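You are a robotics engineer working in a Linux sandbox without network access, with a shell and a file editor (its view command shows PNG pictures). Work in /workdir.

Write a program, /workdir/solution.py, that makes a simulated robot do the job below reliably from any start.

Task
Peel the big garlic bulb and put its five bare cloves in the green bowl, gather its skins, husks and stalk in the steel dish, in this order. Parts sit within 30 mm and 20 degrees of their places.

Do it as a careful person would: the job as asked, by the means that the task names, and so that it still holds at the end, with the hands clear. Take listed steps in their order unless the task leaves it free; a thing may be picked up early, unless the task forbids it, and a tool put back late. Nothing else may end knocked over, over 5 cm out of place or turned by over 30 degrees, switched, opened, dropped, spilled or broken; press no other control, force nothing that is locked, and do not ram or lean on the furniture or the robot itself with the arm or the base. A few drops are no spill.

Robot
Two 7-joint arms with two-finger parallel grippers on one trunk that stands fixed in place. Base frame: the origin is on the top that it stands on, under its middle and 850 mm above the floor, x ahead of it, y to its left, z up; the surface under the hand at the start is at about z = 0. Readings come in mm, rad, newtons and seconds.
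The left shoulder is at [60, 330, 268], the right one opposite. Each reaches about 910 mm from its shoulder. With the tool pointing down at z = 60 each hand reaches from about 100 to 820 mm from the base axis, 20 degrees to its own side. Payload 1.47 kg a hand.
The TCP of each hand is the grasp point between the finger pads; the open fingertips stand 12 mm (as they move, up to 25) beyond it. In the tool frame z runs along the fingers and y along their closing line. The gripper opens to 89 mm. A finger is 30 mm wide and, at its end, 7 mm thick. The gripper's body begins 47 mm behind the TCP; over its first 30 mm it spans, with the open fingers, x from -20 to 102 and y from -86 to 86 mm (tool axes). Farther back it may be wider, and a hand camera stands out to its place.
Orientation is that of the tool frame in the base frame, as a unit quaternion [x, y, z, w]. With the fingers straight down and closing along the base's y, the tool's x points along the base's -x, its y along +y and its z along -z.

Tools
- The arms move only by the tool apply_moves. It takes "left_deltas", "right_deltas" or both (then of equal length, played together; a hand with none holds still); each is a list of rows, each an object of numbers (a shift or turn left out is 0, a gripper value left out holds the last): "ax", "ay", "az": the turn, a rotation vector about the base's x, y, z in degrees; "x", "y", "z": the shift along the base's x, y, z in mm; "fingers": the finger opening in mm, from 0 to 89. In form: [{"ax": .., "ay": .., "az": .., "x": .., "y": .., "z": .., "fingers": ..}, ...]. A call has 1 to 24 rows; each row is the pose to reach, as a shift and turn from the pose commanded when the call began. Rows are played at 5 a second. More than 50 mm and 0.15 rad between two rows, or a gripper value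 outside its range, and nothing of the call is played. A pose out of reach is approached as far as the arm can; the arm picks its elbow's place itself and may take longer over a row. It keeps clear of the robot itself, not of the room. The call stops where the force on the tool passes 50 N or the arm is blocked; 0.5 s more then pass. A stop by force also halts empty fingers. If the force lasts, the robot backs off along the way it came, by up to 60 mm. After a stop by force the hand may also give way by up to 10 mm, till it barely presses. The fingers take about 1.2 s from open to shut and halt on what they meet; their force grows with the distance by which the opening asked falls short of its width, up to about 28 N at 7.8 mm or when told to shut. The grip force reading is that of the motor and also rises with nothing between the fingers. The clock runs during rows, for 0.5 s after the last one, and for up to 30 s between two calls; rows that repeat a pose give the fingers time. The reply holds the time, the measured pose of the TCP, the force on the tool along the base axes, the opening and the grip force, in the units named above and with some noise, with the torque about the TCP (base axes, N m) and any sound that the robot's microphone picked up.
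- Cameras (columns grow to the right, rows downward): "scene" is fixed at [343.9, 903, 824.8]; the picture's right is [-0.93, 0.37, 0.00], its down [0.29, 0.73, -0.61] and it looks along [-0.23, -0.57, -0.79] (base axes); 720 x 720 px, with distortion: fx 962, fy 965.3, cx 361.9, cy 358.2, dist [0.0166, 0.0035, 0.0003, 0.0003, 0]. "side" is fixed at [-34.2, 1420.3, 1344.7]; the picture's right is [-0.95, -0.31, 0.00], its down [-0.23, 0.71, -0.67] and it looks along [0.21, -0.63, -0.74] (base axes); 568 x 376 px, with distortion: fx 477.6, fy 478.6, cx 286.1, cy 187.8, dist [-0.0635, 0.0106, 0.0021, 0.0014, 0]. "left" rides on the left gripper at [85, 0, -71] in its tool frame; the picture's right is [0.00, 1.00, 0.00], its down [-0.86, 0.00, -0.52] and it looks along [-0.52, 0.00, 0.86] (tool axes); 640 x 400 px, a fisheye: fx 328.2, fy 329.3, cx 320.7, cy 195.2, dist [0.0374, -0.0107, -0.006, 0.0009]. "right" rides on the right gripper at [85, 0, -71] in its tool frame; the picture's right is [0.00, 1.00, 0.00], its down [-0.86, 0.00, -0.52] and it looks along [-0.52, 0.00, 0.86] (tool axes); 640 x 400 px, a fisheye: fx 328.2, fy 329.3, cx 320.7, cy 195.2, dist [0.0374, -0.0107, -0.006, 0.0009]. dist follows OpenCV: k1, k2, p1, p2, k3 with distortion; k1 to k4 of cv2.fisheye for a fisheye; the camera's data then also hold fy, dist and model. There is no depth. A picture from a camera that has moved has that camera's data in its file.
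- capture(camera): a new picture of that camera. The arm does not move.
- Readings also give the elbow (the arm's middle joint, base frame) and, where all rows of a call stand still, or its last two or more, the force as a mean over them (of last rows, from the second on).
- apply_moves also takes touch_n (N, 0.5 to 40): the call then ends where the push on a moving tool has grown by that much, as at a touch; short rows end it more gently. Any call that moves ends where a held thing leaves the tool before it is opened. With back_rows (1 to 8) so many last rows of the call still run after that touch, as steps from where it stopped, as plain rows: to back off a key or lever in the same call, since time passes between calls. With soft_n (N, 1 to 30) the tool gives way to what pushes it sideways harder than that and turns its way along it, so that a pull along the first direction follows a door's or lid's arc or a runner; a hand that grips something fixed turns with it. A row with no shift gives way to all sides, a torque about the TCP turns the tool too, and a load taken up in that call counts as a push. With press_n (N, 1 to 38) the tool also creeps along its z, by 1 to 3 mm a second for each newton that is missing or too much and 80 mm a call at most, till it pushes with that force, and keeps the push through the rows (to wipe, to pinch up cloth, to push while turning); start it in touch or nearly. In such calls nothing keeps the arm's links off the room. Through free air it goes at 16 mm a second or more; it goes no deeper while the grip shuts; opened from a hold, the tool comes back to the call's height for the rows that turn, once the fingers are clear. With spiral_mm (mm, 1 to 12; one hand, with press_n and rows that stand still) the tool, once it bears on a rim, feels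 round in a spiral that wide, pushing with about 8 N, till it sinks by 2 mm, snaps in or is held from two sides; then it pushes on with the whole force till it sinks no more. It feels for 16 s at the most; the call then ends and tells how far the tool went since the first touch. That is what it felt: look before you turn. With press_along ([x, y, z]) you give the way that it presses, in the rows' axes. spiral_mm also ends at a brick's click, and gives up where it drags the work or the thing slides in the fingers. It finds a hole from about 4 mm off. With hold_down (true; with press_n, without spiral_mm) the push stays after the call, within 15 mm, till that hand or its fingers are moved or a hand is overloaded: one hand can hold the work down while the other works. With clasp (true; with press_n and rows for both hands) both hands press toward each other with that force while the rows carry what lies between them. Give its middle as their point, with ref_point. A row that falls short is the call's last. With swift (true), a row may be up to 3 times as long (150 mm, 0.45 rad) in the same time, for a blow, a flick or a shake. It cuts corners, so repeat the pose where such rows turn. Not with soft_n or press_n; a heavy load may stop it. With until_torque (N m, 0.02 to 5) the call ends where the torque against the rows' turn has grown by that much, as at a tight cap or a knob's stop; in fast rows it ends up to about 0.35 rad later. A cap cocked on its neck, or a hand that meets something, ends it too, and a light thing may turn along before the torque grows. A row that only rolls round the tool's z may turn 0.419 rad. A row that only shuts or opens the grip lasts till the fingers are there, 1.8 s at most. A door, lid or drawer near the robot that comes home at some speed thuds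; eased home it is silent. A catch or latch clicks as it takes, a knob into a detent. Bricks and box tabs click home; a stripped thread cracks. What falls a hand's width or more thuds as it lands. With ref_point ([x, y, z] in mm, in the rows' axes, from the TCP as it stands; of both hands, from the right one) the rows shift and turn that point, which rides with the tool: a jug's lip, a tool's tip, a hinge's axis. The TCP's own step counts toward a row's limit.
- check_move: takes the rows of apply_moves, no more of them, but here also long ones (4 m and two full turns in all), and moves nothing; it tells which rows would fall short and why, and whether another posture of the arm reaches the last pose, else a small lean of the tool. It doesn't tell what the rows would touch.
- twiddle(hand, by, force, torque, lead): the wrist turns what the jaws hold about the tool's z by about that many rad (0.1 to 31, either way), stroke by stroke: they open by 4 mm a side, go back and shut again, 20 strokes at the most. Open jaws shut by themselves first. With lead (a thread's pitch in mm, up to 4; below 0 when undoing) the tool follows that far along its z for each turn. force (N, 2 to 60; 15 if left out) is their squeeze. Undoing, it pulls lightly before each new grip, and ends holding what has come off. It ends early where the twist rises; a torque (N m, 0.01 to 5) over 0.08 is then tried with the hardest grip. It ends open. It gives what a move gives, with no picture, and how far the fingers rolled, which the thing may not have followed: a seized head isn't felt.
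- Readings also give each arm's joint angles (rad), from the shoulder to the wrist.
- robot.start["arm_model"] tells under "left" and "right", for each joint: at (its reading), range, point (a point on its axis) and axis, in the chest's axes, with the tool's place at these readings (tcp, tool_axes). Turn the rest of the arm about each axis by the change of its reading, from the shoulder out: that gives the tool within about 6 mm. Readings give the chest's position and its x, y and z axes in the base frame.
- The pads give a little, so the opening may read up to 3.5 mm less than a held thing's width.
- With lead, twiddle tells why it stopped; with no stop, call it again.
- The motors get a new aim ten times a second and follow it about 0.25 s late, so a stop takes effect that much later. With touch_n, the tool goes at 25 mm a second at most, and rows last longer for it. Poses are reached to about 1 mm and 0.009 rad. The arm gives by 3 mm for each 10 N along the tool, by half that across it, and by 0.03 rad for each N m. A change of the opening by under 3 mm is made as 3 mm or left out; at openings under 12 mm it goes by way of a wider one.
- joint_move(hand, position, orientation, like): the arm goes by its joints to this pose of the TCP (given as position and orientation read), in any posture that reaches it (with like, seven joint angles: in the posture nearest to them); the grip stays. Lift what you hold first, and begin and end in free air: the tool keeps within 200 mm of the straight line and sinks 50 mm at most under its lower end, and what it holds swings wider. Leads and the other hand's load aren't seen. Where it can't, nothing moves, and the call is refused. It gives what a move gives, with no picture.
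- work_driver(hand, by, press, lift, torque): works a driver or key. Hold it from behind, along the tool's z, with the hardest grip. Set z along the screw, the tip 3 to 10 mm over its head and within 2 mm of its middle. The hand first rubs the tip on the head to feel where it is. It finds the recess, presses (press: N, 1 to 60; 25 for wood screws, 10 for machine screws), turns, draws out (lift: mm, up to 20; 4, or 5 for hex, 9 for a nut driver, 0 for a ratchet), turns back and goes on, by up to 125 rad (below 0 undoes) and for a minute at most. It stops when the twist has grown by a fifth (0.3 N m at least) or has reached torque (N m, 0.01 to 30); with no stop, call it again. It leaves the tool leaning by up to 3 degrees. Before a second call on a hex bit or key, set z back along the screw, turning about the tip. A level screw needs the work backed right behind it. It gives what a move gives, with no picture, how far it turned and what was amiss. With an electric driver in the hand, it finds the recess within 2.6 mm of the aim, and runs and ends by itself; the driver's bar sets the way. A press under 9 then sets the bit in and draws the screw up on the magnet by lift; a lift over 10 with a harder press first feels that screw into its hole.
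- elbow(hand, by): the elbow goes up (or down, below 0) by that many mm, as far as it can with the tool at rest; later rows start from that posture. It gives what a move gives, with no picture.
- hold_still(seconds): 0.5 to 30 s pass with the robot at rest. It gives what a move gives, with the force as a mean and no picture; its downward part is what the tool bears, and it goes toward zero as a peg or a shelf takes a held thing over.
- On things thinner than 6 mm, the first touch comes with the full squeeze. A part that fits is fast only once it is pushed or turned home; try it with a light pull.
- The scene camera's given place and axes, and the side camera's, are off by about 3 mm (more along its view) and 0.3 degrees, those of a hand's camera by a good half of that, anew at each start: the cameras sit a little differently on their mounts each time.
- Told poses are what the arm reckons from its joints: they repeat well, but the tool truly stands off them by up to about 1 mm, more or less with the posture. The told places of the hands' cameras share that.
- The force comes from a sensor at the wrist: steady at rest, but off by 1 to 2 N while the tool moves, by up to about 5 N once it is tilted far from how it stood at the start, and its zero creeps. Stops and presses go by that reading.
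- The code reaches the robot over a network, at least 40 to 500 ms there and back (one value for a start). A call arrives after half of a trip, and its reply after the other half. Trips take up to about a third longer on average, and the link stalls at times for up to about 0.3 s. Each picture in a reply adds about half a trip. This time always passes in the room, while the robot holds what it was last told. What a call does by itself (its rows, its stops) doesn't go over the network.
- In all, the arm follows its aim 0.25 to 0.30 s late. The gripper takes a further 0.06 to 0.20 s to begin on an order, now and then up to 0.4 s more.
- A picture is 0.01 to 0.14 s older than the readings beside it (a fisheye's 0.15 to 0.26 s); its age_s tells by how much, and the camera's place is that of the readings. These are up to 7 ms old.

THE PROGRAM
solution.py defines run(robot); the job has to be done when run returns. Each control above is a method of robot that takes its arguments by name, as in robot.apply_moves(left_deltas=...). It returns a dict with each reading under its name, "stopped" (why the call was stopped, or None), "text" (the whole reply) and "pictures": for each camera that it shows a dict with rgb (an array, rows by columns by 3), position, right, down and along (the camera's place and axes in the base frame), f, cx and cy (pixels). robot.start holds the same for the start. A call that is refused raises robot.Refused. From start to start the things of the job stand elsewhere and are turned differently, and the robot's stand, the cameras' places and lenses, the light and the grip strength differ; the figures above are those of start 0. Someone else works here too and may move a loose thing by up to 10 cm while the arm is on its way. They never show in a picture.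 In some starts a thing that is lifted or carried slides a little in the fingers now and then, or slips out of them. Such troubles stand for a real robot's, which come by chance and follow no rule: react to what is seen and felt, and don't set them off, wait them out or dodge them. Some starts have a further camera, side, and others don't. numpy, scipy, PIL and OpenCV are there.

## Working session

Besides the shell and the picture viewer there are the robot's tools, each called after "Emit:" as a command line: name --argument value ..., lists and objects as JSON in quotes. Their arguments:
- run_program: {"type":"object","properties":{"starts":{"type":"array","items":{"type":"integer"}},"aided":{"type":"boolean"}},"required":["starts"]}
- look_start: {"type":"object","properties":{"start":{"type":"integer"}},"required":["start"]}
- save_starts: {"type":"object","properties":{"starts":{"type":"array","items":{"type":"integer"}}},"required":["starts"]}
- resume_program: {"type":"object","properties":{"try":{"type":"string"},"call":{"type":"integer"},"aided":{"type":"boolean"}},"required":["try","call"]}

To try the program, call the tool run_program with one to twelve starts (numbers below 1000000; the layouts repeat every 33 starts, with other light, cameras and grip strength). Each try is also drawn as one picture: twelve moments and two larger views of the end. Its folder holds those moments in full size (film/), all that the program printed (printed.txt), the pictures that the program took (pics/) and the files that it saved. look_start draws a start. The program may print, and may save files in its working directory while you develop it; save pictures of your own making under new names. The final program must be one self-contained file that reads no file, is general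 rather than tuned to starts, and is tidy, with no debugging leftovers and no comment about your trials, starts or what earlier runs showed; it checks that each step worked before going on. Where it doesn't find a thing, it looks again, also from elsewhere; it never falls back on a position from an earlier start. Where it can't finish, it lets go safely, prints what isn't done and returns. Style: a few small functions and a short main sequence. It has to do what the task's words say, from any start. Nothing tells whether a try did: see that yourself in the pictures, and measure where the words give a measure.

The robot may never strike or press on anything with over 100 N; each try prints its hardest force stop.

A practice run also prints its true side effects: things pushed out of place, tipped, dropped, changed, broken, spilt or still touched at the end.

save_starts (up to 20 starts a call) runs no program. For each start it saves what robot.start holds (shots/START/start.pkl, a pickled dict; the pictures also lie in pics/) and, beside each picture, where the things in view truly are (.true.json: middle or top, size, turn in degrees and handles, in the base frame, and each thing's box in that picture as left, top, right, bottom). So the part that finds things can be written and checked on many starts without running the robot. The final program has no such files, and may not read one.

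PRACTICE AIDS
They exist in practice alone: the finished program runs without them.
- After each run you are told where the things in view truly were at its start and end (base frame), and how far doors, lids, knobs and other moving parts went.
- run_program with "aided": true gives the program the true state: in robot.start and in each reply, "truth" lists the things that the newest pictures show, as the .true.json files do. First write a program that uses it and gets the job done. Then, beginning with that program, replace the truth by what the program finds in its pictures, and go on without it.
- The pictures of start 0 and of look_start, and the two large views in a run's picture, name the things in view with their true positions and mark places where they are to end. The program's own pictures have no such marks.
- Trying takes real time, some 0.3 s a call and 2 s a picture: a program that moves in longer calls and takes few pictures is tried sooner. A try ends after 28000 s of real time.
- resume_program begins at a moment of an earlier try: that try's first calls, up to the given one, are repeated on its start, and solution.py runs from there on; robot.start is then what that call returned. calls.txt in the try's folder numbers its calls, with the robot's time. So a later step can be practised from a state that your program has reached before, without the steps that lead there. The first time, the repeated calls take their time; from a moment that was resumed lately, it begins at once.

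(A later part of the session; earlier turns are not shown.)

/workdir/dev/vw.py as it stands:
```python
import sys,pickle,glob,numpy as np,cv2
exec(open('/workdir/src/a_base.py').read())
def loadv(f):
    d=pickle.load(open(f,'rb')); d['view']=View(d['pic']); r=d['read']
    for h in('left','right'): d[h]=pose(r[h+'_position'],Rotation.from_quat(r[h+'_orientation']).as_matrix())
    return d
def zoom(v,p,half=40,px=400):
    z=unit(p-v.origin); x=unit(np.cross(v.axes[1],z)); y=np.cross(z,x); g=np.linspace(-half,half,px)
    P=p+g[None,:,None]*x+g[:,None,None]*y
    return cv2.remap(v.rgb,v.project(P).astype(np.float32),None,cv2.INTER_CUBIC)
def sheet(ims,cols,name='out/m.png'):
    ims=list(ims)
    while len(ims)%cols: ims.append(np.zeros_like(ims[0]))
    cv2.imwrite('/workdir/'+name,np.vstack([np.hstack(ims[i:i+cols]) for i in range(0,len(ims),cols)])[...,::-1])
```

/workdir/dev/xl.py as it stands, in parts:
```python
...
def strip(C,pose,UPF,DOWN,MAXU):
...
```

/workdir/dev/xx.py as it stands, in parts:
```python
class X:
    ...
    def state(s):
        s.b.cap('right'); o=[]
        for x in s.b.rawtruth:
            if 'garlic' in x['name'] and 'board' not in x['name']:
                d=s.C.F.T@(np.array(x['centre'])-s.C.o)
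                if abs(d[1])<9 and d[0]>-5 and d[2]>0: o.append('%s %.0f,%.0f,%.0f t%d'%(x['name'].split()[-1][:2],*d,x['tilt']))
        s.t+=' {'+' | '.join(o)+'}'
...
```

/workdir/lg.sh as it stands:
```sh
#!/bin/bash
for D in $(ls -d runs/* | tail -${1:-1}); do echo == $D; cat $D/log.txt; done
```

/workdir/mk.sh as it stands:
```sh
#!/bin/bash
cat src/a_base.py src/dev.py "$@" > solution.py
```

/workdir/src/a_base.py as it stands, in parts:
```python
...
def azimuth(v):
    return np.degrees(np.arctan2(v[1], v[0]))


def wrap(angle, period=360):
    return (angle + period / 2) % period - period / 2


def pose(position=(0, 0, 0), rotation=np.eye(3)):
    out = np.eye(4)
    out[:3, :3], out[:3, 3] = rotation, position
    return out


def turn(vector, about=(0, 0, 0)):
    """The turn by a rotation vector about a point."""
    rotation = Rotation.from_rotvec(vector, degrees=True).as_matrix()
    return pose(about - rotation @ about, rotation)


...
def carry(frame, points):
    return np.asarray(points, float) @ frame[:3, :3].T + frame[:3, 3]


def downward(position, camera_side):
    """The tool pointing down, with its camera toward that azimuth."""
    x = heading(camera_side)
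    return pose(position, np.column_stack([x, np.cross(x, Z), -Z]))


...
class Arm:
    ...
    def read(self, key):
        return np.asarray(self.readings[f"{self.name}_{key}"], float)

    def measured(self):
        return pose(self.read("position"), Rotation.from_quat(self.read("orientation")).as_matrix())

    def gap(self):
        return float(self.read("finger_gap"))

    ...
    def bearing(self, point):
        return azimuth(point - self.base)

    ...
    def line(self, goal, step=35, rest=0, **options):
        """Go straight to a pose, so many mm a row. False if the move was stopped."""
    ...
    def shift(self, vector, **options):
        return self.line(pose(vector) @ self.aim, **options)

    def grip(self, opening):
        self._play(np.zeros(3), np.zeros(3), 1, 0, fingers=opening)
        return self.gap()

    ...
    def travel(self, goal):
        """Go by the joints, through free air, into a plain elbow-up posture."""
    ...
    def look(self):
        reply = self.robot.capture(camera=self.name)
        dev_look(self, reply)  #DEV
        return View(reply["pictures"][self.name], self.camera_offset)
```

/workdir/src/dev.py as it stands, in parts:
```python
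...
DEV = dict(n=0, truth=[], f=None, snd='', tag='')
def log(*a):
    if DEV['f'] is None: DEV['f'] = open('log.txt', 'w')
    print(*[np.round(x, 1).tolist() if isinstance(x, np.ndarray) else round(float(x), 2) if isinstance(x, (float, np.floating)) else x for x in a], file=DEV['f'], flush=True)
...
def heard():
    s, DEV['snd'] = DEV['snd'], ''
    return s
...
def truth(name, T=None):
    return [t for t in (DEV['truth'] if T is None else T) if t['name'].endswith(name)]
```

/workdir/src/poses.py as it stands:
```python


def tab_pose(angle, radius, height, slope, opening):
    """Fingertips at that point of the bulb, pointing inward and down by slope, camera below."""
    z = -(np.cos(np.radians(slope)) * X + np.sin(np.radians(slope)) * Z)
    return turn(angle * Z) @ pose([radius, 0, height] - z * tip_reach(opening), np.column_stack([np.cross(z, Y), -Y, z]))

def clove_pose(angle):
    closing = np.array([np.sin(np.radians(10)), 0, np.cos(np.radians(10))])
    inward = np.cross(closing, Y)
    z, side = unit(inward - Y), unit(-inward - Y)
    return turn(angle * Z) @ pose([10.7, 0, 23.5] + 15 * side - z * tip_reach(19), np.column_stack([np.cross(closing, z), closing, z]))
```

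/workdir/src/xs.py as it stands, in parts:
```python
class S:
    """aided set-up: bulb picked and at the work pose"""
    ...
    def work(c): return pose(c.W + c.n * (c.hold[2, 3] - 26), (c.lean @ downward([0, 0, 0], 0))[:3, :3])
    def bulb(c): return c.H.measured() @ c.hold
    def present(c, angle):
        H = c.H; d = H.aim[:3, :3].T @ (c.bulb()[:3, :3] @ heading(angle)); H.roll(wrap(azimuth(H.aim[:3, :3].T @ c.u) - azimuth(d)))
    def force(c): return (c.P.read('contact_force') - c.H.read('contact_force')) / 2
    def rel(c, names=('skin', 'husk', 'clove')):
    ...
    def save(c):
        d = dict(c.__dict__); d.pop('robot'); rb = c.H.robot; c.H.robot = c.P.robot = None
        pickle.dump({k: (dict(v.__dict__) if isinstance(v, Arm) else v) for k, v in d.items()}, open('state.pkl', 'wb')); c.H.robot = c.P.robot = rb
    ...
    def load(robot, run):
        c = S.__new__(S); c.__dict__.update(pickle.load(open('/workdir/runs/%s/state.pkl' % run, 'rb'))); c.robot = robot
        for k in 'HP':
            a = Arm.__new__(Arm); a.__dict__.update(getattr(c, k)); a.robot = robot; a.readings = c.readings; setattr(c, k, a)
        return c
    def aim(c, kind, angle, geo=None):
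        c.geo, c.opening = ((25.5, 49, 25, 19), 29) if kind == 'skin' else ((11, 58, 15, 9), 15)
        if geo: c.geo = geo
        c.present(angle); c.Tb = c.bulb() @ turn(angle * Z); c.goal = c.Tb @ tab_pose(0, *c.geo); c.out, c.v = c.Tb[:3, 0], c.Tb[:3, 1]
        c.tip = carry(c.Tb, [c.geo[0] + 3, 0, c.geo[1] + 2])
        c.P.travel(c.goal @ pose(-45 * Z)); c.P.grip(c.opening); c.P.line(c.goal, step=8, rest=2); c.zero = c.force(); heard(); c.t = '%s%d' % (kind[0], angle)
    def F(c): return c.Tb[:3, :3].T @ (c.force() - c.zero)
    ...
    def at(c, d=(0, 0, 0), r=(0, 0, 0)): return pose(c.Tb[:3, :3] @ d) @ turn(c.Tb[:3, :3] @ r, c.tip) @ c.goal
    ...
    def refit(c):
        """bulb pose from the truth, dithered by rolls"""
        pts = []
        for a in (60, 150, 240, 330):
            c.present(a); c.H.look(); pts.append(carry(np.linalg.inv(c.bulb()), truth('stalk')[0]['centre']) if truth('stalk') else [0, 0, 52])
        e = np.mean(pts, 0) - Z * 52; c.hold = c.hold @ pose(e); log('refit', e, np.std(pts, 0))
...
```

```bash
cd /workdir; for s in 1 9 14 24; do echo == $s; grep -A40 '^touch' runs/074_start$s/log.txt | cut -c1-230; done; ls runs/074_start1 runs/074_start1/v | head -30
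```

```text
== 1
touch 0.2
refit [0.6, 0.0, -0.4] [0.4, 0.2, 0.3]
  STOP right 479.7 stopped in row 3 (right hand): the held thing left the tool; the commanded pose is now the
clove18 g19.5[0.5 0.  0.7] -3.5 -6.1 -8.2 -2.9<pop> g0.0 c:156,225,23,308,94 g 0.0 [-0.0, -0.6, 0.0, 3.1, 0.0, 0.7, -0.0]
clove90 g20.4[-0.3 -0.2  0.4] -2.8 -5.9 -8.5 -0.1<pop> g20.4 c:157,20,228,307,H g 20.4 [-0.0, -0.6, 0.0, 3.1, 0.0, 0.7, -0.0]
  STOP right 540.2 stopped in row 3 (right hand): the held thing left the tool; the commanded pose is now the
clove162 g20.1[ 0.6 -0.4  0.8] -2.7 -5.7 -8.3 -2.6<pop> g0.0 c:17,234,314 g 0.0 [-0.1, -0.6, 0.0, 3.1, 0.0, 0.7, -0.0]
  STOP right 569.2 stopped in row 4 (right hand): the held thing left the tool; the commanded pose is now the
clove234 g19.5[ 0.  -0.   0.5] -2.8 -6.2 -8.2 -4.2<pop> g0.0<thud> c:21,316 g 0.0 [-0.1, -0.6, 0.0, 3.1, 0.0, 0.7, -0.0]
clove306 g26.7[-0.4  0.2 -1.8] -4.7 -7.5 -10.6 -12.8 -15.8 -17.1 -19.2 g0.0<pop, thud> c: g 0.0 [-0.1, -0.6, 0.0, 3.1, 0.0, 0.7, -0.0]
end 628.6
== 9
touch 0.36
refit [0.4, 0.1, -0.2] [0.5, 0.6, 0.4]
clove18 g0.0[-0.1 -0.1  0.2] 0.0 0.2 0.1 0.1 0.0 0.1 0.1 g0.0 c:153,222,304,88 g 0.0 [1.0, -0.8, -0.5, 3.2, -0.6, 0.8, 0.3]
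clove90 g19.9[-0.2 -0.1 -0.1] -3.5 -6.3 -8.7 -0.2<pop> g19.5 c:151,224,304,H g 19.5 [1.0, -0.8, -0.5, 3.2, -0.5, 0.8, 0.3]
clove162 g19.1[ 0.8 -0.2  3.2] 1.0 -3.7 -6.5 -8.2 0.1<pop> g18.5 c:221,301,H g 18.5 [1.0, -0.8, -0.5, 3.2, -0.5, 0.8, 0.3]
clove234 g19.5[ 0.5 -0.1  3.2] 0.8 -3.9 -7.0 -8.6 0.1<pop> g18.5 c:300,H g 18.5 [1.0, -0.8, -0.5, 3.2, -0.6, 0.8, 0.3]
clove306 g19.1[ 1.  -0.4  2.9] 1.1 -3.8 -6.0 -8.7 -2.1<pop> g18.9 c:H g 18.5 [1.0, -0.8, -0.5, 3.2, -0.6, 0.8, 0.3]
end 525.7
== 14
touch 0.76
refit [3.0, 0.9, -0.5] [0.1, 0.2, 0.4]
  STOP right 414.4 stopped in row 1 (right hand): the held thing left the tool; the commanded pose is now the
clove18 g18.4[2.9 0.8 1.1] -1.7 -3.8 -6.2 -8.7 -0.2<pop> g0.0<thud> c:147,272,H,H g 0.0 [1.2, -0.0, 0.0, 2.6, 0.0, 0.5, 0.0]
clove90 g0.0[ 0.  0. -0.] -0.2 -0.4 -0.3 -0.5 -0.1 0.0 -0.1 g0.0 c:146,275,H,H g 0.0 [1.2, -0.0, 0.1, 2.6, 0.0, 0.5, -0.0]
clove162 g28.1<pop><snap>[-2.2 -1.6 -0.9] -4.1 -7.4 -10.0 -11.9 -14.0 -16.7 -19.3 g0.0<pop, pop, thud> c:276,H,H g 0.0 [1.2, -0.0, 0.1, 2.6, 0.0, 0.5, -0.0]
  STOP right 503.0 stopped in row 5 (right hand): the held thing left the tool; the commanded pose is now the
clove234 g21.2<pop, thud>[-0.5  2.3  1.7] -1.2 -4.2 -6.6 -9.3 -10.9 -13.5 -15.2 g0.0 c:H,H g 0.0 [1.2, -0.0, 0.1, 2.6, 0.0, 0.5, -0.0]
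clove306 g0.0[ 0.  -0.1 -0. ] 0.0 -0.1 -0.0 -0.1 -0.1 -0.1 0.0 g0.0 c:H,H g 0.0 [1.3, -0.0, 0.0, 2.6, 0.0, 0.5, 0.0]
end 549.1
== 24
touch -0.38
refit [-0.0, -0.3, -0.1] [0.7, 0.6, 0.3]
  STOP left 378.4 stopped in row 4 (left hand): the held thing left the tool; the commanded pose is now the 
clove18 g19.2[ 1.3 -0.2  2.1] -0.6 -3.6 -6.0 -8.5 -2.7<pop> g0.0 c:144,18,217,302,82 g 0.0 [0.2, -0.5, 0.0, 3.0, 0.0, 0.6, -0.0]
clove90 g26.4[-1.  -0.8 -2.6] -5.3 -8.1 -9.9 -12.0 -13.6 -16.6 -19.2 g0.0<pop> c:140,195,288,31,91 g 0.0 [0.2, -0.5, 0.0, 3.0, 0.0, 0.6, -0.0]
clove162 g28.1[1.1 0.6 0.8] -2.5 -4.8 -7.6 -8.6 -11.7 -14.0 -16.2 g0.0<pop> c:137,188,276,42,94 g 0.0 [0.2, -0.5, 0.0, 3.0, 0.0, 0.6, -0.0]
  STOP left 463.6 stopped in row 1 (left hand): the held thing left the tool; the commanded pose is now the 
clove234 g0.0<pop>[ 0.2  0.1 -0.4] -0.4<snap> g0.0 c:136,189,279,44,94 g 0.0 [0.2, -0.5, 0.0, 3.0, 0.0, 0.6, -0.0]
clove306 g0.0<pop>[ 1.6  0.3 -0.5] -1.9 -0.3<pop> g0.0 c:276,49,95 g 0.0 [0.2, -0.5, 0.0, 3.0, 0.0, 0.6, -0.0]
end 508.4
runs/074_start1:
calls.txt
film
film.png
log.txt
pics
printed.txt
solution.py
state.pkl
v

runs/074_start1/v:
001.pkl
002.pkl
003.pkl
004.pkl
005.pkl
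006.pkl
007.pkl
008.pkl
009.pkl
010.pkl
011.pkl
012.pkl
013.pkl
014.pkl
015.pkl
016.pkl
017.pkl
018.pkl
```

```bash
cd /workdir; cat > dev/u1.py <<'E'
exec(open('/workdir/dev/vw.py').read())
ims=[]
for s in (1,9,24):
    n=0
    for f in sorted(glob.glob('runs/074_start%d/v/*.pkl'%s)):
        d=loadv(f)
        if d['tag']=='clove': n=1
        if n and d['tag'] in('clove','after') and n<5:
            Tb=d[d['extra']['holder']]@d['extra']['hold']
            ims.append((s,zoom(d['view'],carry(Tb,[0,0,28]),45,300)))
    
out=[]
for s in (1,9,24): out+=[i for k,i in ims if k==s][:4]
sheet(out,4)
E
python3 dev/u1.py
```

```text
(no output)
```

View /workdir/out/m.png

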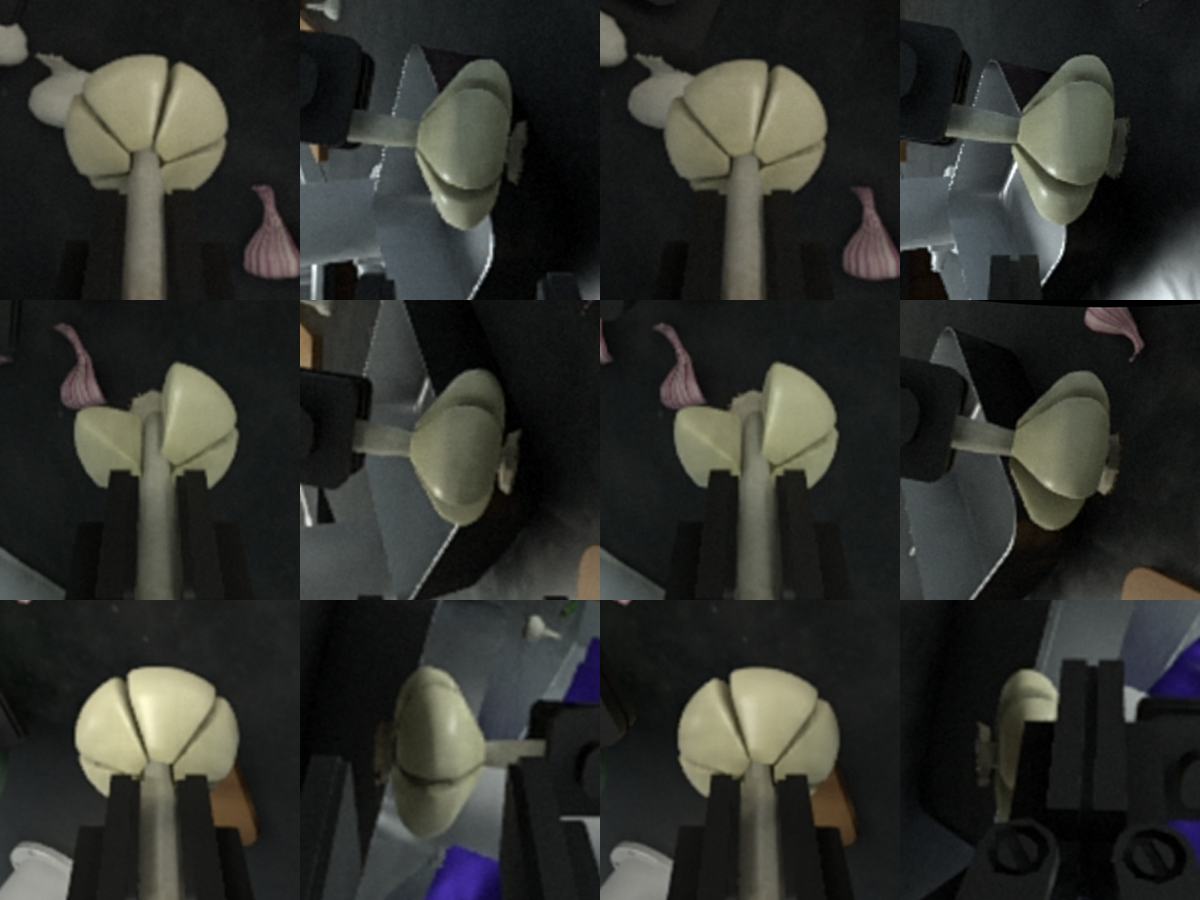

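```bash
cd /workdir; for s in 1 9 14 24; do echo == $s; grep -n "touch_n" runs/074_start$s/calls.txt | tail -1 | cut -c1-100; done; sed -n '1,3p' runs/074_start1/calls.txt | cut -c1-200; wc -l runs/074_start*/calls.txt
```

```text
== 1
== 9
== 14
== 24
1 4.0 s joint_move
2 7.6 s joint_move
3 9.9 s joint_move
  367 runs/074_start1/calls.txt
  386 runs/074_start14/calls.txt
  356 runs/074_start24/calls.txt
  357 runs/074_start9/calls.txt
 1466 total
```

```bash
cd /workdir; for s in 1 9 14 24; do python3 - <<E
import pickle,sys
class Arm: pass
d=pickle.load(open('runs/074_start$s/state.pkl','rb')); t=d['readings']['clock']
for l in open('runs/074_start$s/calls.txt'):
    p=l.split()
    if abs(float(p[1])-t)<1.2: print($s,t,l.strip())
E
done
```

```text
1 461.3 255 461.3 s apply_moves
1 461.3 256 461.7 s capture
9 375.1 242 375.1 s apply_moves
9 375.1 243 375.3 s capture
14 398.2 264 398.2 s apply_moves
14 398.2 265 398.3 s capture
24 362.4 245 362.4 s apply_moves
24 362.4 246 362.6 s capture
```

```bash
cd /workdir; cat > src/x6.py <<'E'
def run(robot):
    name = min(((461.7, 1), (375.3, 9), (398.3, 14), (362.6, 24)), key=lambda a: abs(a[0] - robot.start['clock']))[1]
    c = S.load(robot, '074_start%d' % name); H, P, n, s, y = c.H, c.P, c.n, c.s, c.y
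    for i, angle in enumerate([18 + 72 * k for k in range(5)]):
        c.present(angle + 45); c.Tb = Tb = c.bulb() @ turn(angle * Z); goal = Tb @ clove_pose(0); out = Tb[:3, 0]
        if goal[0, 0] < 0: goal = goal @ turn(180 * Z)
        P.travel(goal @ pose(-45 * Z)); P.grip(30); P.look()
        if not any(abs(wrap(azimuth(carry(np.linalg.inv(Tb), t['centre'])))) < 25 and np.linalg.norm(t['centre'] - Tb[:3, 3]) < 40 for t in truth('clove')): log('none at', angle); continue
        t = 'clove%d' % angle; P.line(goal, step=8, rest=2); c.zero = c.force(); t += ' g%.1f' % P.grip(0) + c.f()
        popped = False
        for k in range(9):
            P.shift(out * 0.3 + n * 2.5); popped |= 'pop' in DEV['snd']; t += c.f()
            if popped:
                P.shift(0 * n, rest=3); t += ' r' + c.f() + 'g%.1f' % P.gap(); P.look()
                t += str([np.round(carry(np.linalg.inv(Tb), q['centre']), 0).tolist() + [q.get('tilt')] for q in truth('clove') if abs(azimuth(carry(np.linalg.inv(Tb), q['centre']))) < 30 and np.linalg.norm(q['centre'] - Tb[:3, 3]) < 50])
                if np.linalg.norm(c.F()) < 1: break
        for k in range(3): P.shift(out * 2.5); t += ' O' + c.f()
        P.shift(out * 35 + n * 2, step=10); t += ' g%.1f%s' % (P.gap(), heard()); P.look(); log(t, c.rel(('clove',)))
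        P.travel(downward([420, c.y - c.s * (130 + 25 * i), 60], c.P.bearing(c.W))); log('   carried', P.gap()); c.P.grip(40); heard()
E
./mk.sh src/poses.py src/xs.py src/x6.py
```

```text
(no output)
```

Emit:
resume_program --try "074_start1" --call 256 --aided true

```text
start 1: the program ran to its end; ended at 483 s after 20 calls; force stops 0; side effects: none; picture: runs/075_start1/film.png
truly, at the start (base frame, mm): bowl middle [272.0, -340.0, 34.0], turned -83.0 degrees; steel dish middle [206.0, 88.0, 30.0], turned -23.0 degrees; purple garlic husk middle [206.0, -183.0, 38.0], turned -101.0 degrees; purple garlic husk middle [218.0, -169.0, 38.0], turned -101.0 degrees; purple garlic husk middle [212.0, -152.0, 38.0], turned -101.0 degrees; purple garlic husk middle [190.0, -151.0, 38.0], turned -101.0 degrees; purple garlic husk middle [185.0, -176.0, 38.0], turned -101.0 degrees; big garlic skin middle [199.0, -182.0, 32.0], turned -101.0 degrees; big garlic skin middle [205.0, -151.0, 32.0], turned -101.0 degrees; big garlic stalk middle [202.0, -166.0, 52.0], turned -101.0 degrees; little garlic board middle [202.0, -166.0, 4.0], turned -101.0 degrees
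truly, at the end (base frame, mm): bowl middle [272.0, -340.0, 34.0], turned -83.0 degrees; big garlic clove middle [380.0, -119.0, 13.0], turned 41.0 degrees; big garlic clove middle [334.0, -79.0, 9.0], turned 50.0 degrees; big garlic clove middle [362.0, -128.0, 9.0], turned 41.0 degrees; steel dish middle [206.0, 88.0, 30.0], turned -23.0 degrees; purple garlic husk middle [399.0, 110.0, 11.0], turned -25.0 degrees; purple garlic husk middle [397.0, 38.0, 12.0], turned -41.0 degrees; purple garlic husk middle [400.0, -177.0, 15.0], turned 55.0 degrees; purple garlic husk middle [393.0, -56.0, 12.0], turned 105.0 degrees; purple garlic husk middle [399.0, 181.0, 13.0], turned 140.0 degrees; big garlic skin middle [403.0, -239.0, 15.0], turned -165.0 degrees; big garlic skin middle [402.0, -168.0, 15.0], turned 26.0 degrees; big garlic stalk middle [383.0, -147.0, 23.0], turned 41.0 degrees; little garlic board middle [202.0, -166.0, 4.0], turned -101.0 degrees
```

```bash
cd /workdir; ./lg.sh 1
```

```text
== runs/075_start1
none at 18
none at 90
none at 162
none at 234
none at 306
```

View /workdir/runs/075_start1/film.png

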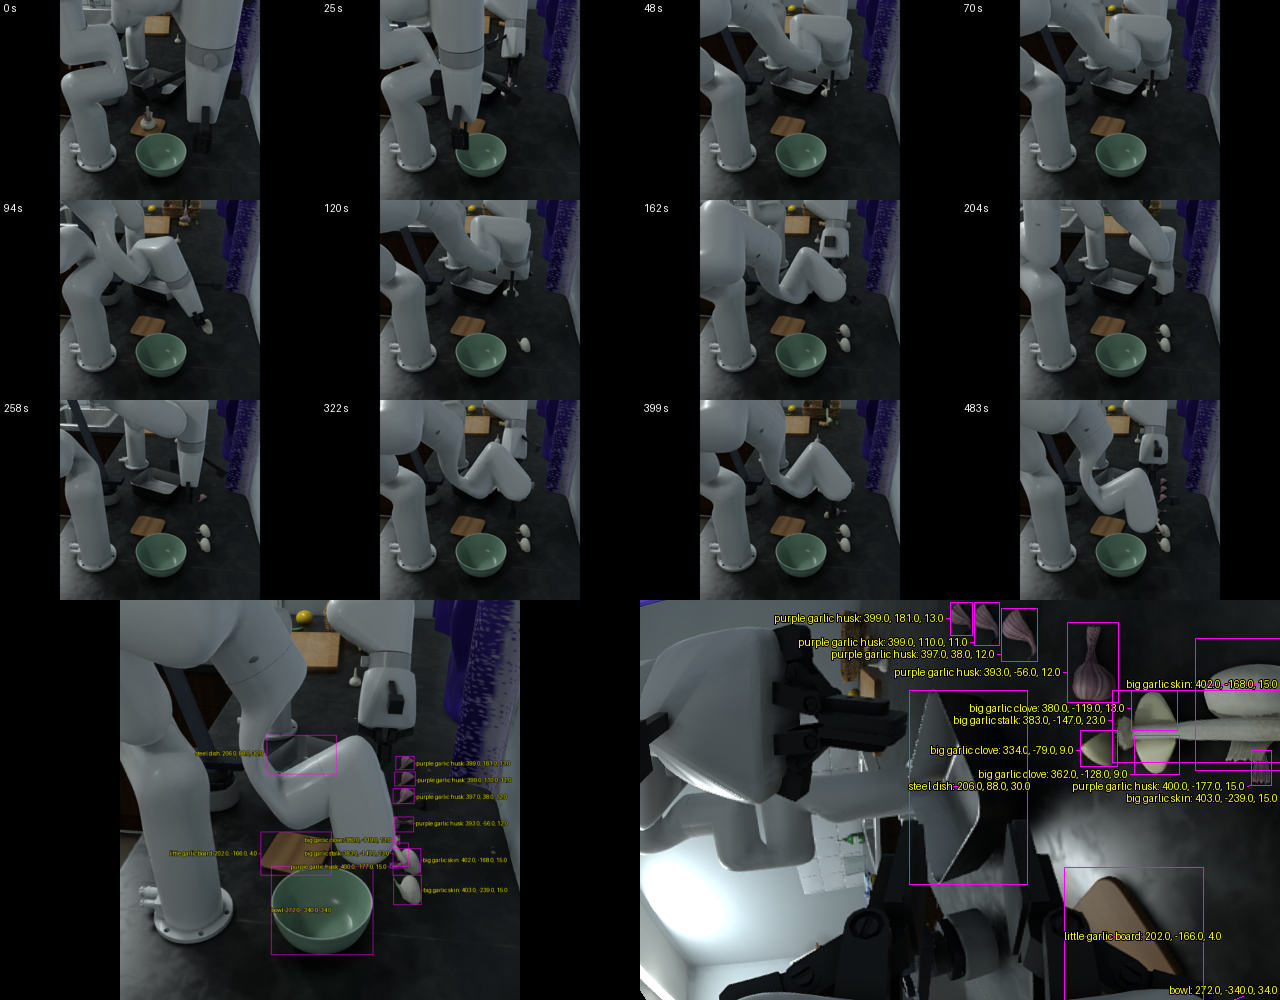

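```bash
cd /workdir; cat runs/075_start1/calls.txt | tail -25; cat runs/075_start1/printed.txt | tail; sed -n 225,257p runs/074_start1/calls.txt
```

```text
252 447.2 s capture
253 449.5 s apply_moves
254 449.9 s capture
255 452.4 s apply_moves
256 452.8 s capture
257 455.4 s apply_moves
258 458.1 s joint_move
259 459.6 s apply_moves
260 460.0 s capture
261 464.6 s apply_moves
262 465.8 s joint_move
263 467.0 s apply_moves
264 467.4 s capture
265 469.5 s apply_moves
266 470.7 s joint_move
267 471.9 s apply_moves
268 472.3 s capture
269 474.6 s apply_moves
270 475.8 s joint_move
271 477.0 s apply_moves
272 477.3 s capture
273 479.4 s apply_moves
274 480.7 s joint_move
275 481.8 s apply_moves
276 482.2 s capture
225 399.1 s apply_moves
226 400.6 s apply_moves
227 402.3 s apply_moves
228 402.7 s capture
229 403.3 s capture
230 406.5 s joint_move
231 412.0 s apply_moves
232 413.5 s apply_moves
233 416.5 s apply_moves
234 418.0 s apply_moves
235 419.9 s apply_moves
236 420.3 s capture
237 423.5 s joint_move
238 426.2 s joint_move
239 428.7 s joint_move
240 431.4 s apply_moves
241 434.0 s joint_move
242 435.6 s apply_moves
243 437.7 s apply_moves
244 439.5 s apply_moves
245 441.2 s apply_moves
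246 442.8 s apply_moves
247 445.7 s apply_moves
248 447.8 s joint_move
249 450.7 s apply_moves
250 451.1 s capture
251 455.7 s apply_moves
252 456.0 s capture
253 458.4 s apply_moves
254 458.8 s capture
255 461.3 s apply_moves
256 461.7 s capture
257 464.3 s apply_moves
```

```bash
cd /workdir; cat > src/xq.py <<'E'
def strip(c):
    H, P, n, s, y, G, B, D = c.H, c.P, c.n, c.s, c.y, c.G, c.B, c.D
    c.refit()
    for i, (kind, angle) in enumerate([('skin', 0), ('skin', 180)] + [('husk', 18 + 72 * k) for k in (2, 1, 0, 4, 3)]):
        geo = (25.5, 49, 25, 19) if kind == 'skin' else (11.3, 59, 0, 9)
        if i == 2: c.refit()
        c.aim(kind, angle, geo); free = False
        for k in range(12):
            dv = (0, 1.2, -1.2, 1.8, -1.8)[k % 5]; here = c.at((0, dv, 0))
            if k: P.line(here, rest=1)
            c.zero = c.force(); g = P.grip(0); z = DEV['snd']; c.t += ' | g%.1f' % g + c.f()
            if g < 3: break
            if k % 4 == 0 or 'pop' in z:
                P.shift(c.out * 1.7, rest=2); z += DEV['snd']; c.t += ' O' + c.f()
                if c.F()[0] > -0.5:
                    P.shift(c.out * 2, rest=2); z += DEV['snd']; c.t += ' O' + c.f()
                    if c.F()[0] > -0.8: free = True; break
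                P.line(here); z += DEV['snd']; c.t += ' B' + heard()
                if z.count('pop') > z.count('snap') or k % 8 == 4:
                    for dn in (-2.5, -4.5) if kind == 'skin' else (-3, -6, -8.5, -11):
                        P.line(c.at((0, 0, dn)), rest=1); z = DEV['snd']; c.t += ' D' + c.f()
                        if 'snap' in z and (kind == 'skin' or c.F()[2] > 5): break
                    P.line(c.at((0, 0, -1.5)), rest=1); c.t += ' b' + heard()
            P.grip(c.opening); c.t += ' o' + heard()
        if not free: log(c.t, 'FAILED'); return False
        P.shift(c.out * 45, step=15); c.t += heard(); log(c.t if k > 2 else '%s%d ok %d' % (kind, angle, k))
        P.travel(downward([430, c.y - c.s * (150 + 20 * i), 90], c.P.bearing(c.W))); c.P.grip(40); heard()
    P.travel(downward([260, 510 * P.side, 300], 0)); c.present(0)
    up = pose(c.W * (1, 1, 0) - 8 * Z) @ turn(wrap(H.bearing(c.W) - azimuth(np.linalg.inv(c.hold)[:3, 0])) * Z) @ np.linalg.inv(c.hold)
    H.travel(pose(Z * 80) @ up); H.line(pose(Z * 6) @ up); H.line(pose(-Z * 5) @ up, step=2, touch_n=2); log('touch', H.measured()[2, 3] - up[2, 3])
    Tb = c.bulb(); H.grip(17); H.line(pose(-Z * 21) @ up, step=8, rest=1); H.grip(0); c.hold = np.linalg.inv(H.measured()) @ Tb; c.hold[1, 3] = 0
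    H.shift(Z * 110, step=20); H.travel(c.work()); c.refit(); c.save(); log('hold', c.hold[:3, 3])
    return True
E
python3 - <<'E'
s=open('/workdir/src/x6.py').read().split('\n')
s[1]="    c = S(robot); H, P, n, s, y = c.H, c.P, c.n, c.s, c.y"
s[2]="    if not strip(c): return"
open('/workdir/src/x6.py','w').write('\n'.join(s))
E
./mk.sh src/poses.py src/xs.py src/xq.py src/x6.py
```

```text
(no output)
```

Emit:
run_program --starts '[1,24]' --aided true

```text
start 1: the program ran to its end; ended at 405 s after 226 calls; force stops 0; side effects: big garlic is still touched; picture: runs/076_start1/film.png
truly, at the start (base frame, mm): bowl middle [272.0, -340.0, 34.0], turned -83.0 degrees; steel dish middle [206.0, 88.0, 30.0], turned -23.0 degrees; purple garlic husk middle [206.0, -183.0, 38.0], turned -101.0 degrees; purple garlic husk middle [218.0, -169.0, 38.0], turned -101.0 degrees; purple garlic husk middle [212.0, -152.0, 38.0], turned -101.0 degrees; purple garlic husk middle [190.0, -151.0, 38.0], turned -101.0 degrees; purple garlic husk middle [185.0, -176.0, 38.0], turned -101.0 degrees; big garlic skin middle [199.0, -182.0, 32.0], turned -101.0 degrees; big garlic skin middle [205.0, -151.0, 32.0], turned -101.0 degrees; big garlic stalk middle [202.0, -166.0, 52.0], turned -101.0 degrees; little garlic board middle [202.0, -166.0, 4.0], turned -101.0 degrees
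truly, at the end (base frame, mm): bowl middle [272.0, -340.0, 34.0], turned -83.0 degrees; big garlic clove middle [309.0, -207.0, 5.0], turned -44.0 degrees; big garlic clove middle [434.0, -222.0, 8.0], turned -157.0 degrees; big garlic clove middle [280.0, -65.0, 10.0], turned 128.0 degrees; big garlic clove middle [339.0, -108.0, 11.0], turned 20.0 degrees; big garlic clove middle [427.0, -107.0, 9.0], turned -6.0 degrees; steel dish middle [206.0, 88.0, 30.0], turned -23.0 degrees; purple garlic husk middle [439.0, -328.0, 11.0], turned -16.0 degrees; purple garlic husk middle [446.0, -302.0, 9.0], turned -41.0 degrees; purple garlic husk middle [495.0, -288.0, 5.0], turned -89.0 degrees; purple garlic husk middle [450.0, -345.0, 14.0], turned 109.0 degrees; purple garlic husk middle [453.0, -328.0, 12.0], turned -33.0 degrees; big garlic skin middle [405.0, -296.0, 15.0], turned -107.0 degrees; big garlic skin middle [470.0, -254.0, 15.0], turned 142.0 degrees; big garlic stalk middle [351.0, -67.0, 145.0], turned -85.0 degrees; little garlic board middle [202.0, -166.0, 4.0], turned -101.0 degrees

start 24: the program ran to its end; ended at 338 s after 225 calls; force stops 0; side effects: big garlic is still touched; picture: runs/076_start24/film.png
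truly, at the start (base frame, mm): bowl middle [296.0, 290.0, 34.0], turned -18.0 degrees; steel dish middle [228.0, -170.0, 30.0], turned 156.0 degrees; purple garlic husk middle [224.0, 121.0, 38.0], turned 88.0 degrees; purple garlic husk middle [213.0, 106.0, 38.0], turned 88.0 degrees; purple garlic husk middle [222.0, 89.0, 38.0], turned 88.0 degrees; purple garlic husk middle [244.0, 91.0, 38.0], turned 88.0 degrees; purple garlic husk middle [245.0, 117.0, 38.0], turned 88.0 degrees; big garlic skin middle [230.0, 121.0, 32.0], turned 88.0 degrees; big garlic skin middle [229.0, 89.0, 32.0], turned 88.0 degrees; big garlic stalk middle [230.0, 105.0, 52.0], turned 88.0 degrees; little garlic board middle [230.0, 105.0, 4.0], turned 88.0 degrees
truly, at the end (base frame, mm): bowl middle [296.0, 290.0, 34.0], turned -18.0 degrees; big garlic clove middle [423.0, 36.0, 10.0], turned 164.0 degrees; big garlic clove middle [428.0, -53.0, 8.0], turned -107.0 degrees; big garlic clove middle [336.0, -23.0, 110.0], turned 88.0 degrees; big garlic clove middle [356.0, -20.0, 108.0], turned 88.0 degrees; big garlic clove middle [357.0, 3.0, 115.0], turned 88.0 degrees; steel dish middle [228.0, -170.0, 30.0], turned 156.0 degrees; purple garlic husk middle [422.0, 215.0, 11.0], turned -119.0 degrees; purple garlic husk middle [452.0, 221.0, 6.0], turned 85.0 degrees; purple garlic husk middle [505.0, 170.0, -3.0], turned -5.0 degrees; purple garlic husk middle [447.0, 275.0, 12.0], turned -175.0 degrees; purple garlic husk middle [449.0, 244.0, 12.0], turned 45.0 degrees; big garlic skin middle [319.0, 139.0, 15.0], turned -136.0 degrees; big garlic skin middle [322.0, 145.0, 21.0], turned -106.0 degrees; big garlic stalk middle [347.0, -17.0, 138.0], turned 88.0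 degrees; little garlic board middle [230.0, 105.0, 4.0], turned 88.0 degrees
```

```bash
cd /workdir; ./lg.sh 2 | cut -c1-700
```

```text
== runs/076_start1
joint_move refused left [202.0, -166.0, 175.0] [-0.0, -0.0, -1.0] [370.0, 270.0, 330.0] it found no way there; nothing moved
holder left -80
refit [0.3, 1.2, 0.5] [0.3, 0.3, 0.3]
skin0 ok 0
skin180 ok 0
refit [0.2, 0.0, -0.5] [0.4, 0.1, 0.2]
husk162 ok 2
husk90 ok 0
husk18 ok 0
husk306 ok 1
husk234 ok 0
touch -0.05
refit [-0.7, -0.2, 0.2] [0.4, 0.4, 0.6]
hold [8.0, 0.2, 84.7]
  STOP right 296.6 stopped in row 3 (right hand): the held thing left the tool; the commanded pose is now the
clove18 g20.1 [1.3 -1.0 0.5] [0.8 -0.4 -2.6] [0.7 0.4 -6.5] [0.1 0.5 -8.4] [2.4 0.1 -2.9]<pop> r [2.4 0.0 -2.8]g16.8[[14.0, 2.0, 36.0, 30]] [2.1 0.7 -5.8] r [2.1 0.5 -5.8]g16.8[[14.0, 1.0, 38.0, 31]] [2.7 0.2 -7.9] r [2.6 -0.0 -7.3]g16.5[[14.0, 2.0, 38.0, 33]] [3.3 0.3 -9.4] r [3.3 0.3 -9.3]g16.5[[14.0, 2.0, 41.0, 35]] [4.4 0.7 -11.0] r [4.3 0.5 -10.7]g15.9[[14.0, 1.0, 42.0, 38]] [5.7 0.4 -11.9] r [5.6 0.2 -11.7]g15.6[[13.0, 1.0, 43.0, 42]] O [4.4 -0.2 -10.7] O [3.8 -0.4 -10.3] O [9.5 -0.2 -0.2] g0.0<thud>  c:157,224,303,99
   carried 0.0
clove90 g20.7 [-0.2 -0.0 0.3] [-0.4 0.4 -2.8] [-1.7 2.1 -7.7] [-0.1 -0.0 -0.2]<pop> r [0.0 -0.1 -0.1]g20.4[[15.0, 1.0, 35.0, 34]] O [-0.0 -0.1 -0.1] O [0.0 0.0 -0.1] O [-0.0 -0.2 -0.1] g20.4  c:159,224,303,H
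   carried 20.4
clove162 g26.7 [-0.9 0.8 -3.2] [-1.6 1.0 -6.0] [-0.8 2.0 -7.9] [-1.7 2.5 -10.7] [-1.1 2.7 -13.0] [-0.3 3.9 -14.5] [-0.2 4.3 -17.1] [0.5 4.3 -17.8] [1.7 4.6 -18.7] [2.5 5.2 -18.8] O [1.8 5.0 -18.2] O [0.8 5.0 -16.9] O [0.1 5.1 -15.9] g0.0<pop, thud>  c:255,H
   carried 0.0
clove234 g0.0 [0.0 0.1 0.1]<pop, pop, thud, thud> [0.0 0.0 0.1] [0.0 0.0 0.1] [0.1 -0.0 0.2] [-0.2 -0.1 0.2] [-0.0 -0.0 0.2] [-0.1 -0.1 0.2] [-0.1 -0.1 0.3] [-0.1 -0.2 0.1] [-0.0 -0.0 0.1] O [-0.1 -0.1 0.2] O [0.0 0.0 0.2] O [-0.0 0.0 0.2] g0.0  c:
   carried 0.0
none at 306
== runs/076_start24
holder right 0
refit [0.0, 0.1, -0.5] [0.6, 0.4, 0.3]
skin0 ok 1
skin180 ok 1
refit [0.4, 0.3, 0.1] [0.5, 0.3, 0.2]
husk162 ok 1
husk90 ok 1
husk18 ok 0
husk306 ok 0
husk234 ok 1
touch -0.28
refit [-0.2, 0.6, 0.0] [0.5, 0.4, 0.1]
hold [-0.5, -0.2, 82.6]
  STOP left 265.5 stopped in row 3 (left hand): the held thing left the tool; the commanded pose is now the 
clove18 g19.9 [0.9 0.4 0.5] [1.6 0.1 -2.3] [2.2 -0.4 -5.0] [2.5 -0.9 -7.4] [-0.9 0.0 1.2]<pop> r [-0.3 0.2 -1.7]g19.7[[16.0, 1.0, 35.0, 31]] [0.7 0.3 -4.2] r [0.6 0.1 -4.3]g19.2[[15.0, 1.0, 37.0, 32]] [1.2 -0.3 -6.9] r [1.4 -0.1 -7.0]g19.2[[16.0, 1.0, 38.0, 33]] [1.8 -0.0 -9.4] r [1.6 -0.0 -9.4]g19.2[[17.0, 1.0, 39.0, 33]] [2.4 -0.5 -11.8] r [2.4 -0.2 -11.7]g19.2[[18.0, 1.0, 40.0, 34]] [3.1 -0.8 -14.1] r [3.2 -0.5 -14.3]g18.7[[18.0, 2.0, 42.0, 35]] O [2.5 -0.0 -13.7] O [1.7 0.1 -12.6] O [0.8 0.3 -11.6] g0.0<thud>  c:148,220,307,83
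   carried 0.0
clove90 g26.9 [-0.2 0.1 -2.2] [0.2 -1.0 -5.3] [0.7 -1.3 -7.4] [1.1 -1.0 -10.1] [1.1 -1.5 -11.4] [1.7 -1.8 -13.3] [1.9 -2.1 -16.5] [2.5 -2.3 -18.7] [3.6 -1.8 -21.3] [4.6 -0.6 -20.3] O [3.1 -0.6 -19.7] O [1.6 0.0 -19.5] O [0.2 0.7 -18.6] g0.0<pop, thud>  c:139,193,284
   carried 0.0
none at 162
none at 234
  STOP left 323.4 stopped in row 1 (left hand): the held thing left the tool; the commanded pose is now the 
clove306 g0.0 [3.3 -0.0 -1.5] [3.6 -0.6 -3.2] [0.8 -0.1 -0.4] [0.4 0.4 0.0] [-0.1 0.2 0.0] [-0.1 0.3 0.1] [-0.2 0.0 0.3] [-0.2 0.1 0.1] [-0.2 0.1 0.0] [-0.2 0.3 0.2] O [-0.0 0.2 -0.1] O [0.1 0.1 0.1] O [-0.1 0.1 0.1] g0.0  c:138,193,292
   carried 0.0
```

```bash
cd /workdir; cat > dev/u1.py <<'E'
exec(open('/workdir/dev/vw.py').read())
ims=[]
for s in (1,24):
    fs=sorted(glob.glob('runs/076_start%d/v/*.pkl'%s))
    for k in (12,13,16,18):
        d=loadv(fs[k]); A=d[d['arm']]
        ims.append(zoom(d['view'],carry(A,[0,0,22]),50,400))
        print(s,k,d['arm'],d['read']['clock'],d['read'][d['arm']+'_finger_gap'])
sheet(ims,4)
E
python3 dev/u1.py
```

```text
1 12 right 262.3 30.3
1 13 right 273.4 16.8
1 16 right 284.2 16.5
1 18 right 291.2 15.6
24 12 left 239.1 30.5
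24 13 left 248.2 19.7
24 16 left 256.1 19.2
24 18 left 261.4 18.7
```

View /workdir/out/m.png

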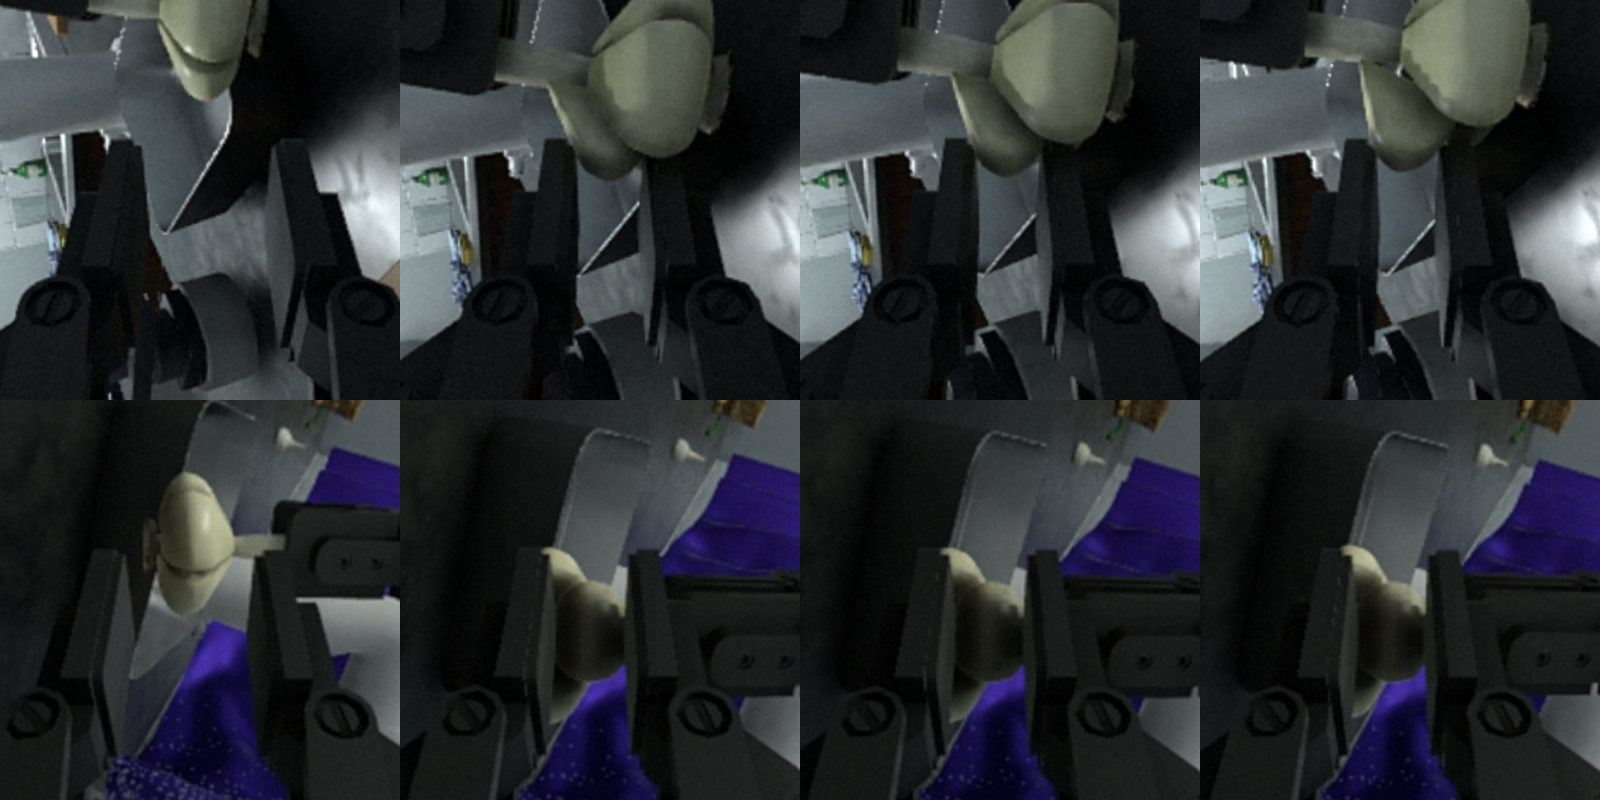

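```bash
cd /workdir; cat > src/x6.py <<'E'
def run(robot):
    c = S(robot); H, P, n, s, y = c.H, c.P, c.n, c.s, c.y
    if not strip(c): return
    for i, angle in enumerate([18 + 72 * k for k in range(5)]):
        if i: c.refit()
        c.present(angle + 45); c.Tb = Tb = c.bulb() @ turn(angle * Z); goal = Tb @ clove_pose(0); out = Tb[:3, 0]
        if goal[0, 0] < 0: goal = goal @ turn(180 * Z)
        P.travel(goal @ pose(-45 * Z)); P.grip(30); P.look()
        where = lambda: str([np.round(carry(np.linalg.inv(Tb), q['centre']), 0).tolist() + [q.get('tilt')] for q in truth('clove') if abs(azimuth(carry(np.linalg.inv(Tb), q['centre']))) < 30 and np.linalg.norm(q['centre'] - Tb[:3, 3]) < 50])
        if where() == '[]': log('none at', angle); continue
        pre = (0.3, 1.0)[i % 2]
        t = 'clove%d %.1f' % (angle, pre); P.line(goal, step=8, rest=2); c.zero = c.force(); t += ' g%.1f' % P.grip(0) + c.f()
        if P.gap() < 23:
            for k in range(6):
                P.shift(out * pre + n * 2.5); popped = 'pop' in DEV['snd']; t += c.f()
                if popped: break
            P.look(); t += 'g%.1f' % P.gap() + where()
            if c.F()[2] < -0.8:
                P.shift(n * (c.F()[2] - 1.5), rest=1); t += ' D' + c.f(); P.look(); t += 'g%.1f' % P.gap() + where()
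            for k in range(2): P.shift(out * 2.5); t += ' O' + c.f()
        else: P.grip(30)
        P.shift(out * 35 + n * 2, step=10); t += ' g%.1f%s' % (P.gap(), heard()); P.look(); log(t, c.rel(('clove',)))
        P.travel(downward([420, c.y - c.s * (130 + 25 * i), 60], c.P.bearing(c.W))); log('   carried', P.gap()); c.P.grip(40); heard()
E
./mk.sh src/poses.py src/xs.py src/xq.py src/x6.py
```

```text
(no output)
```

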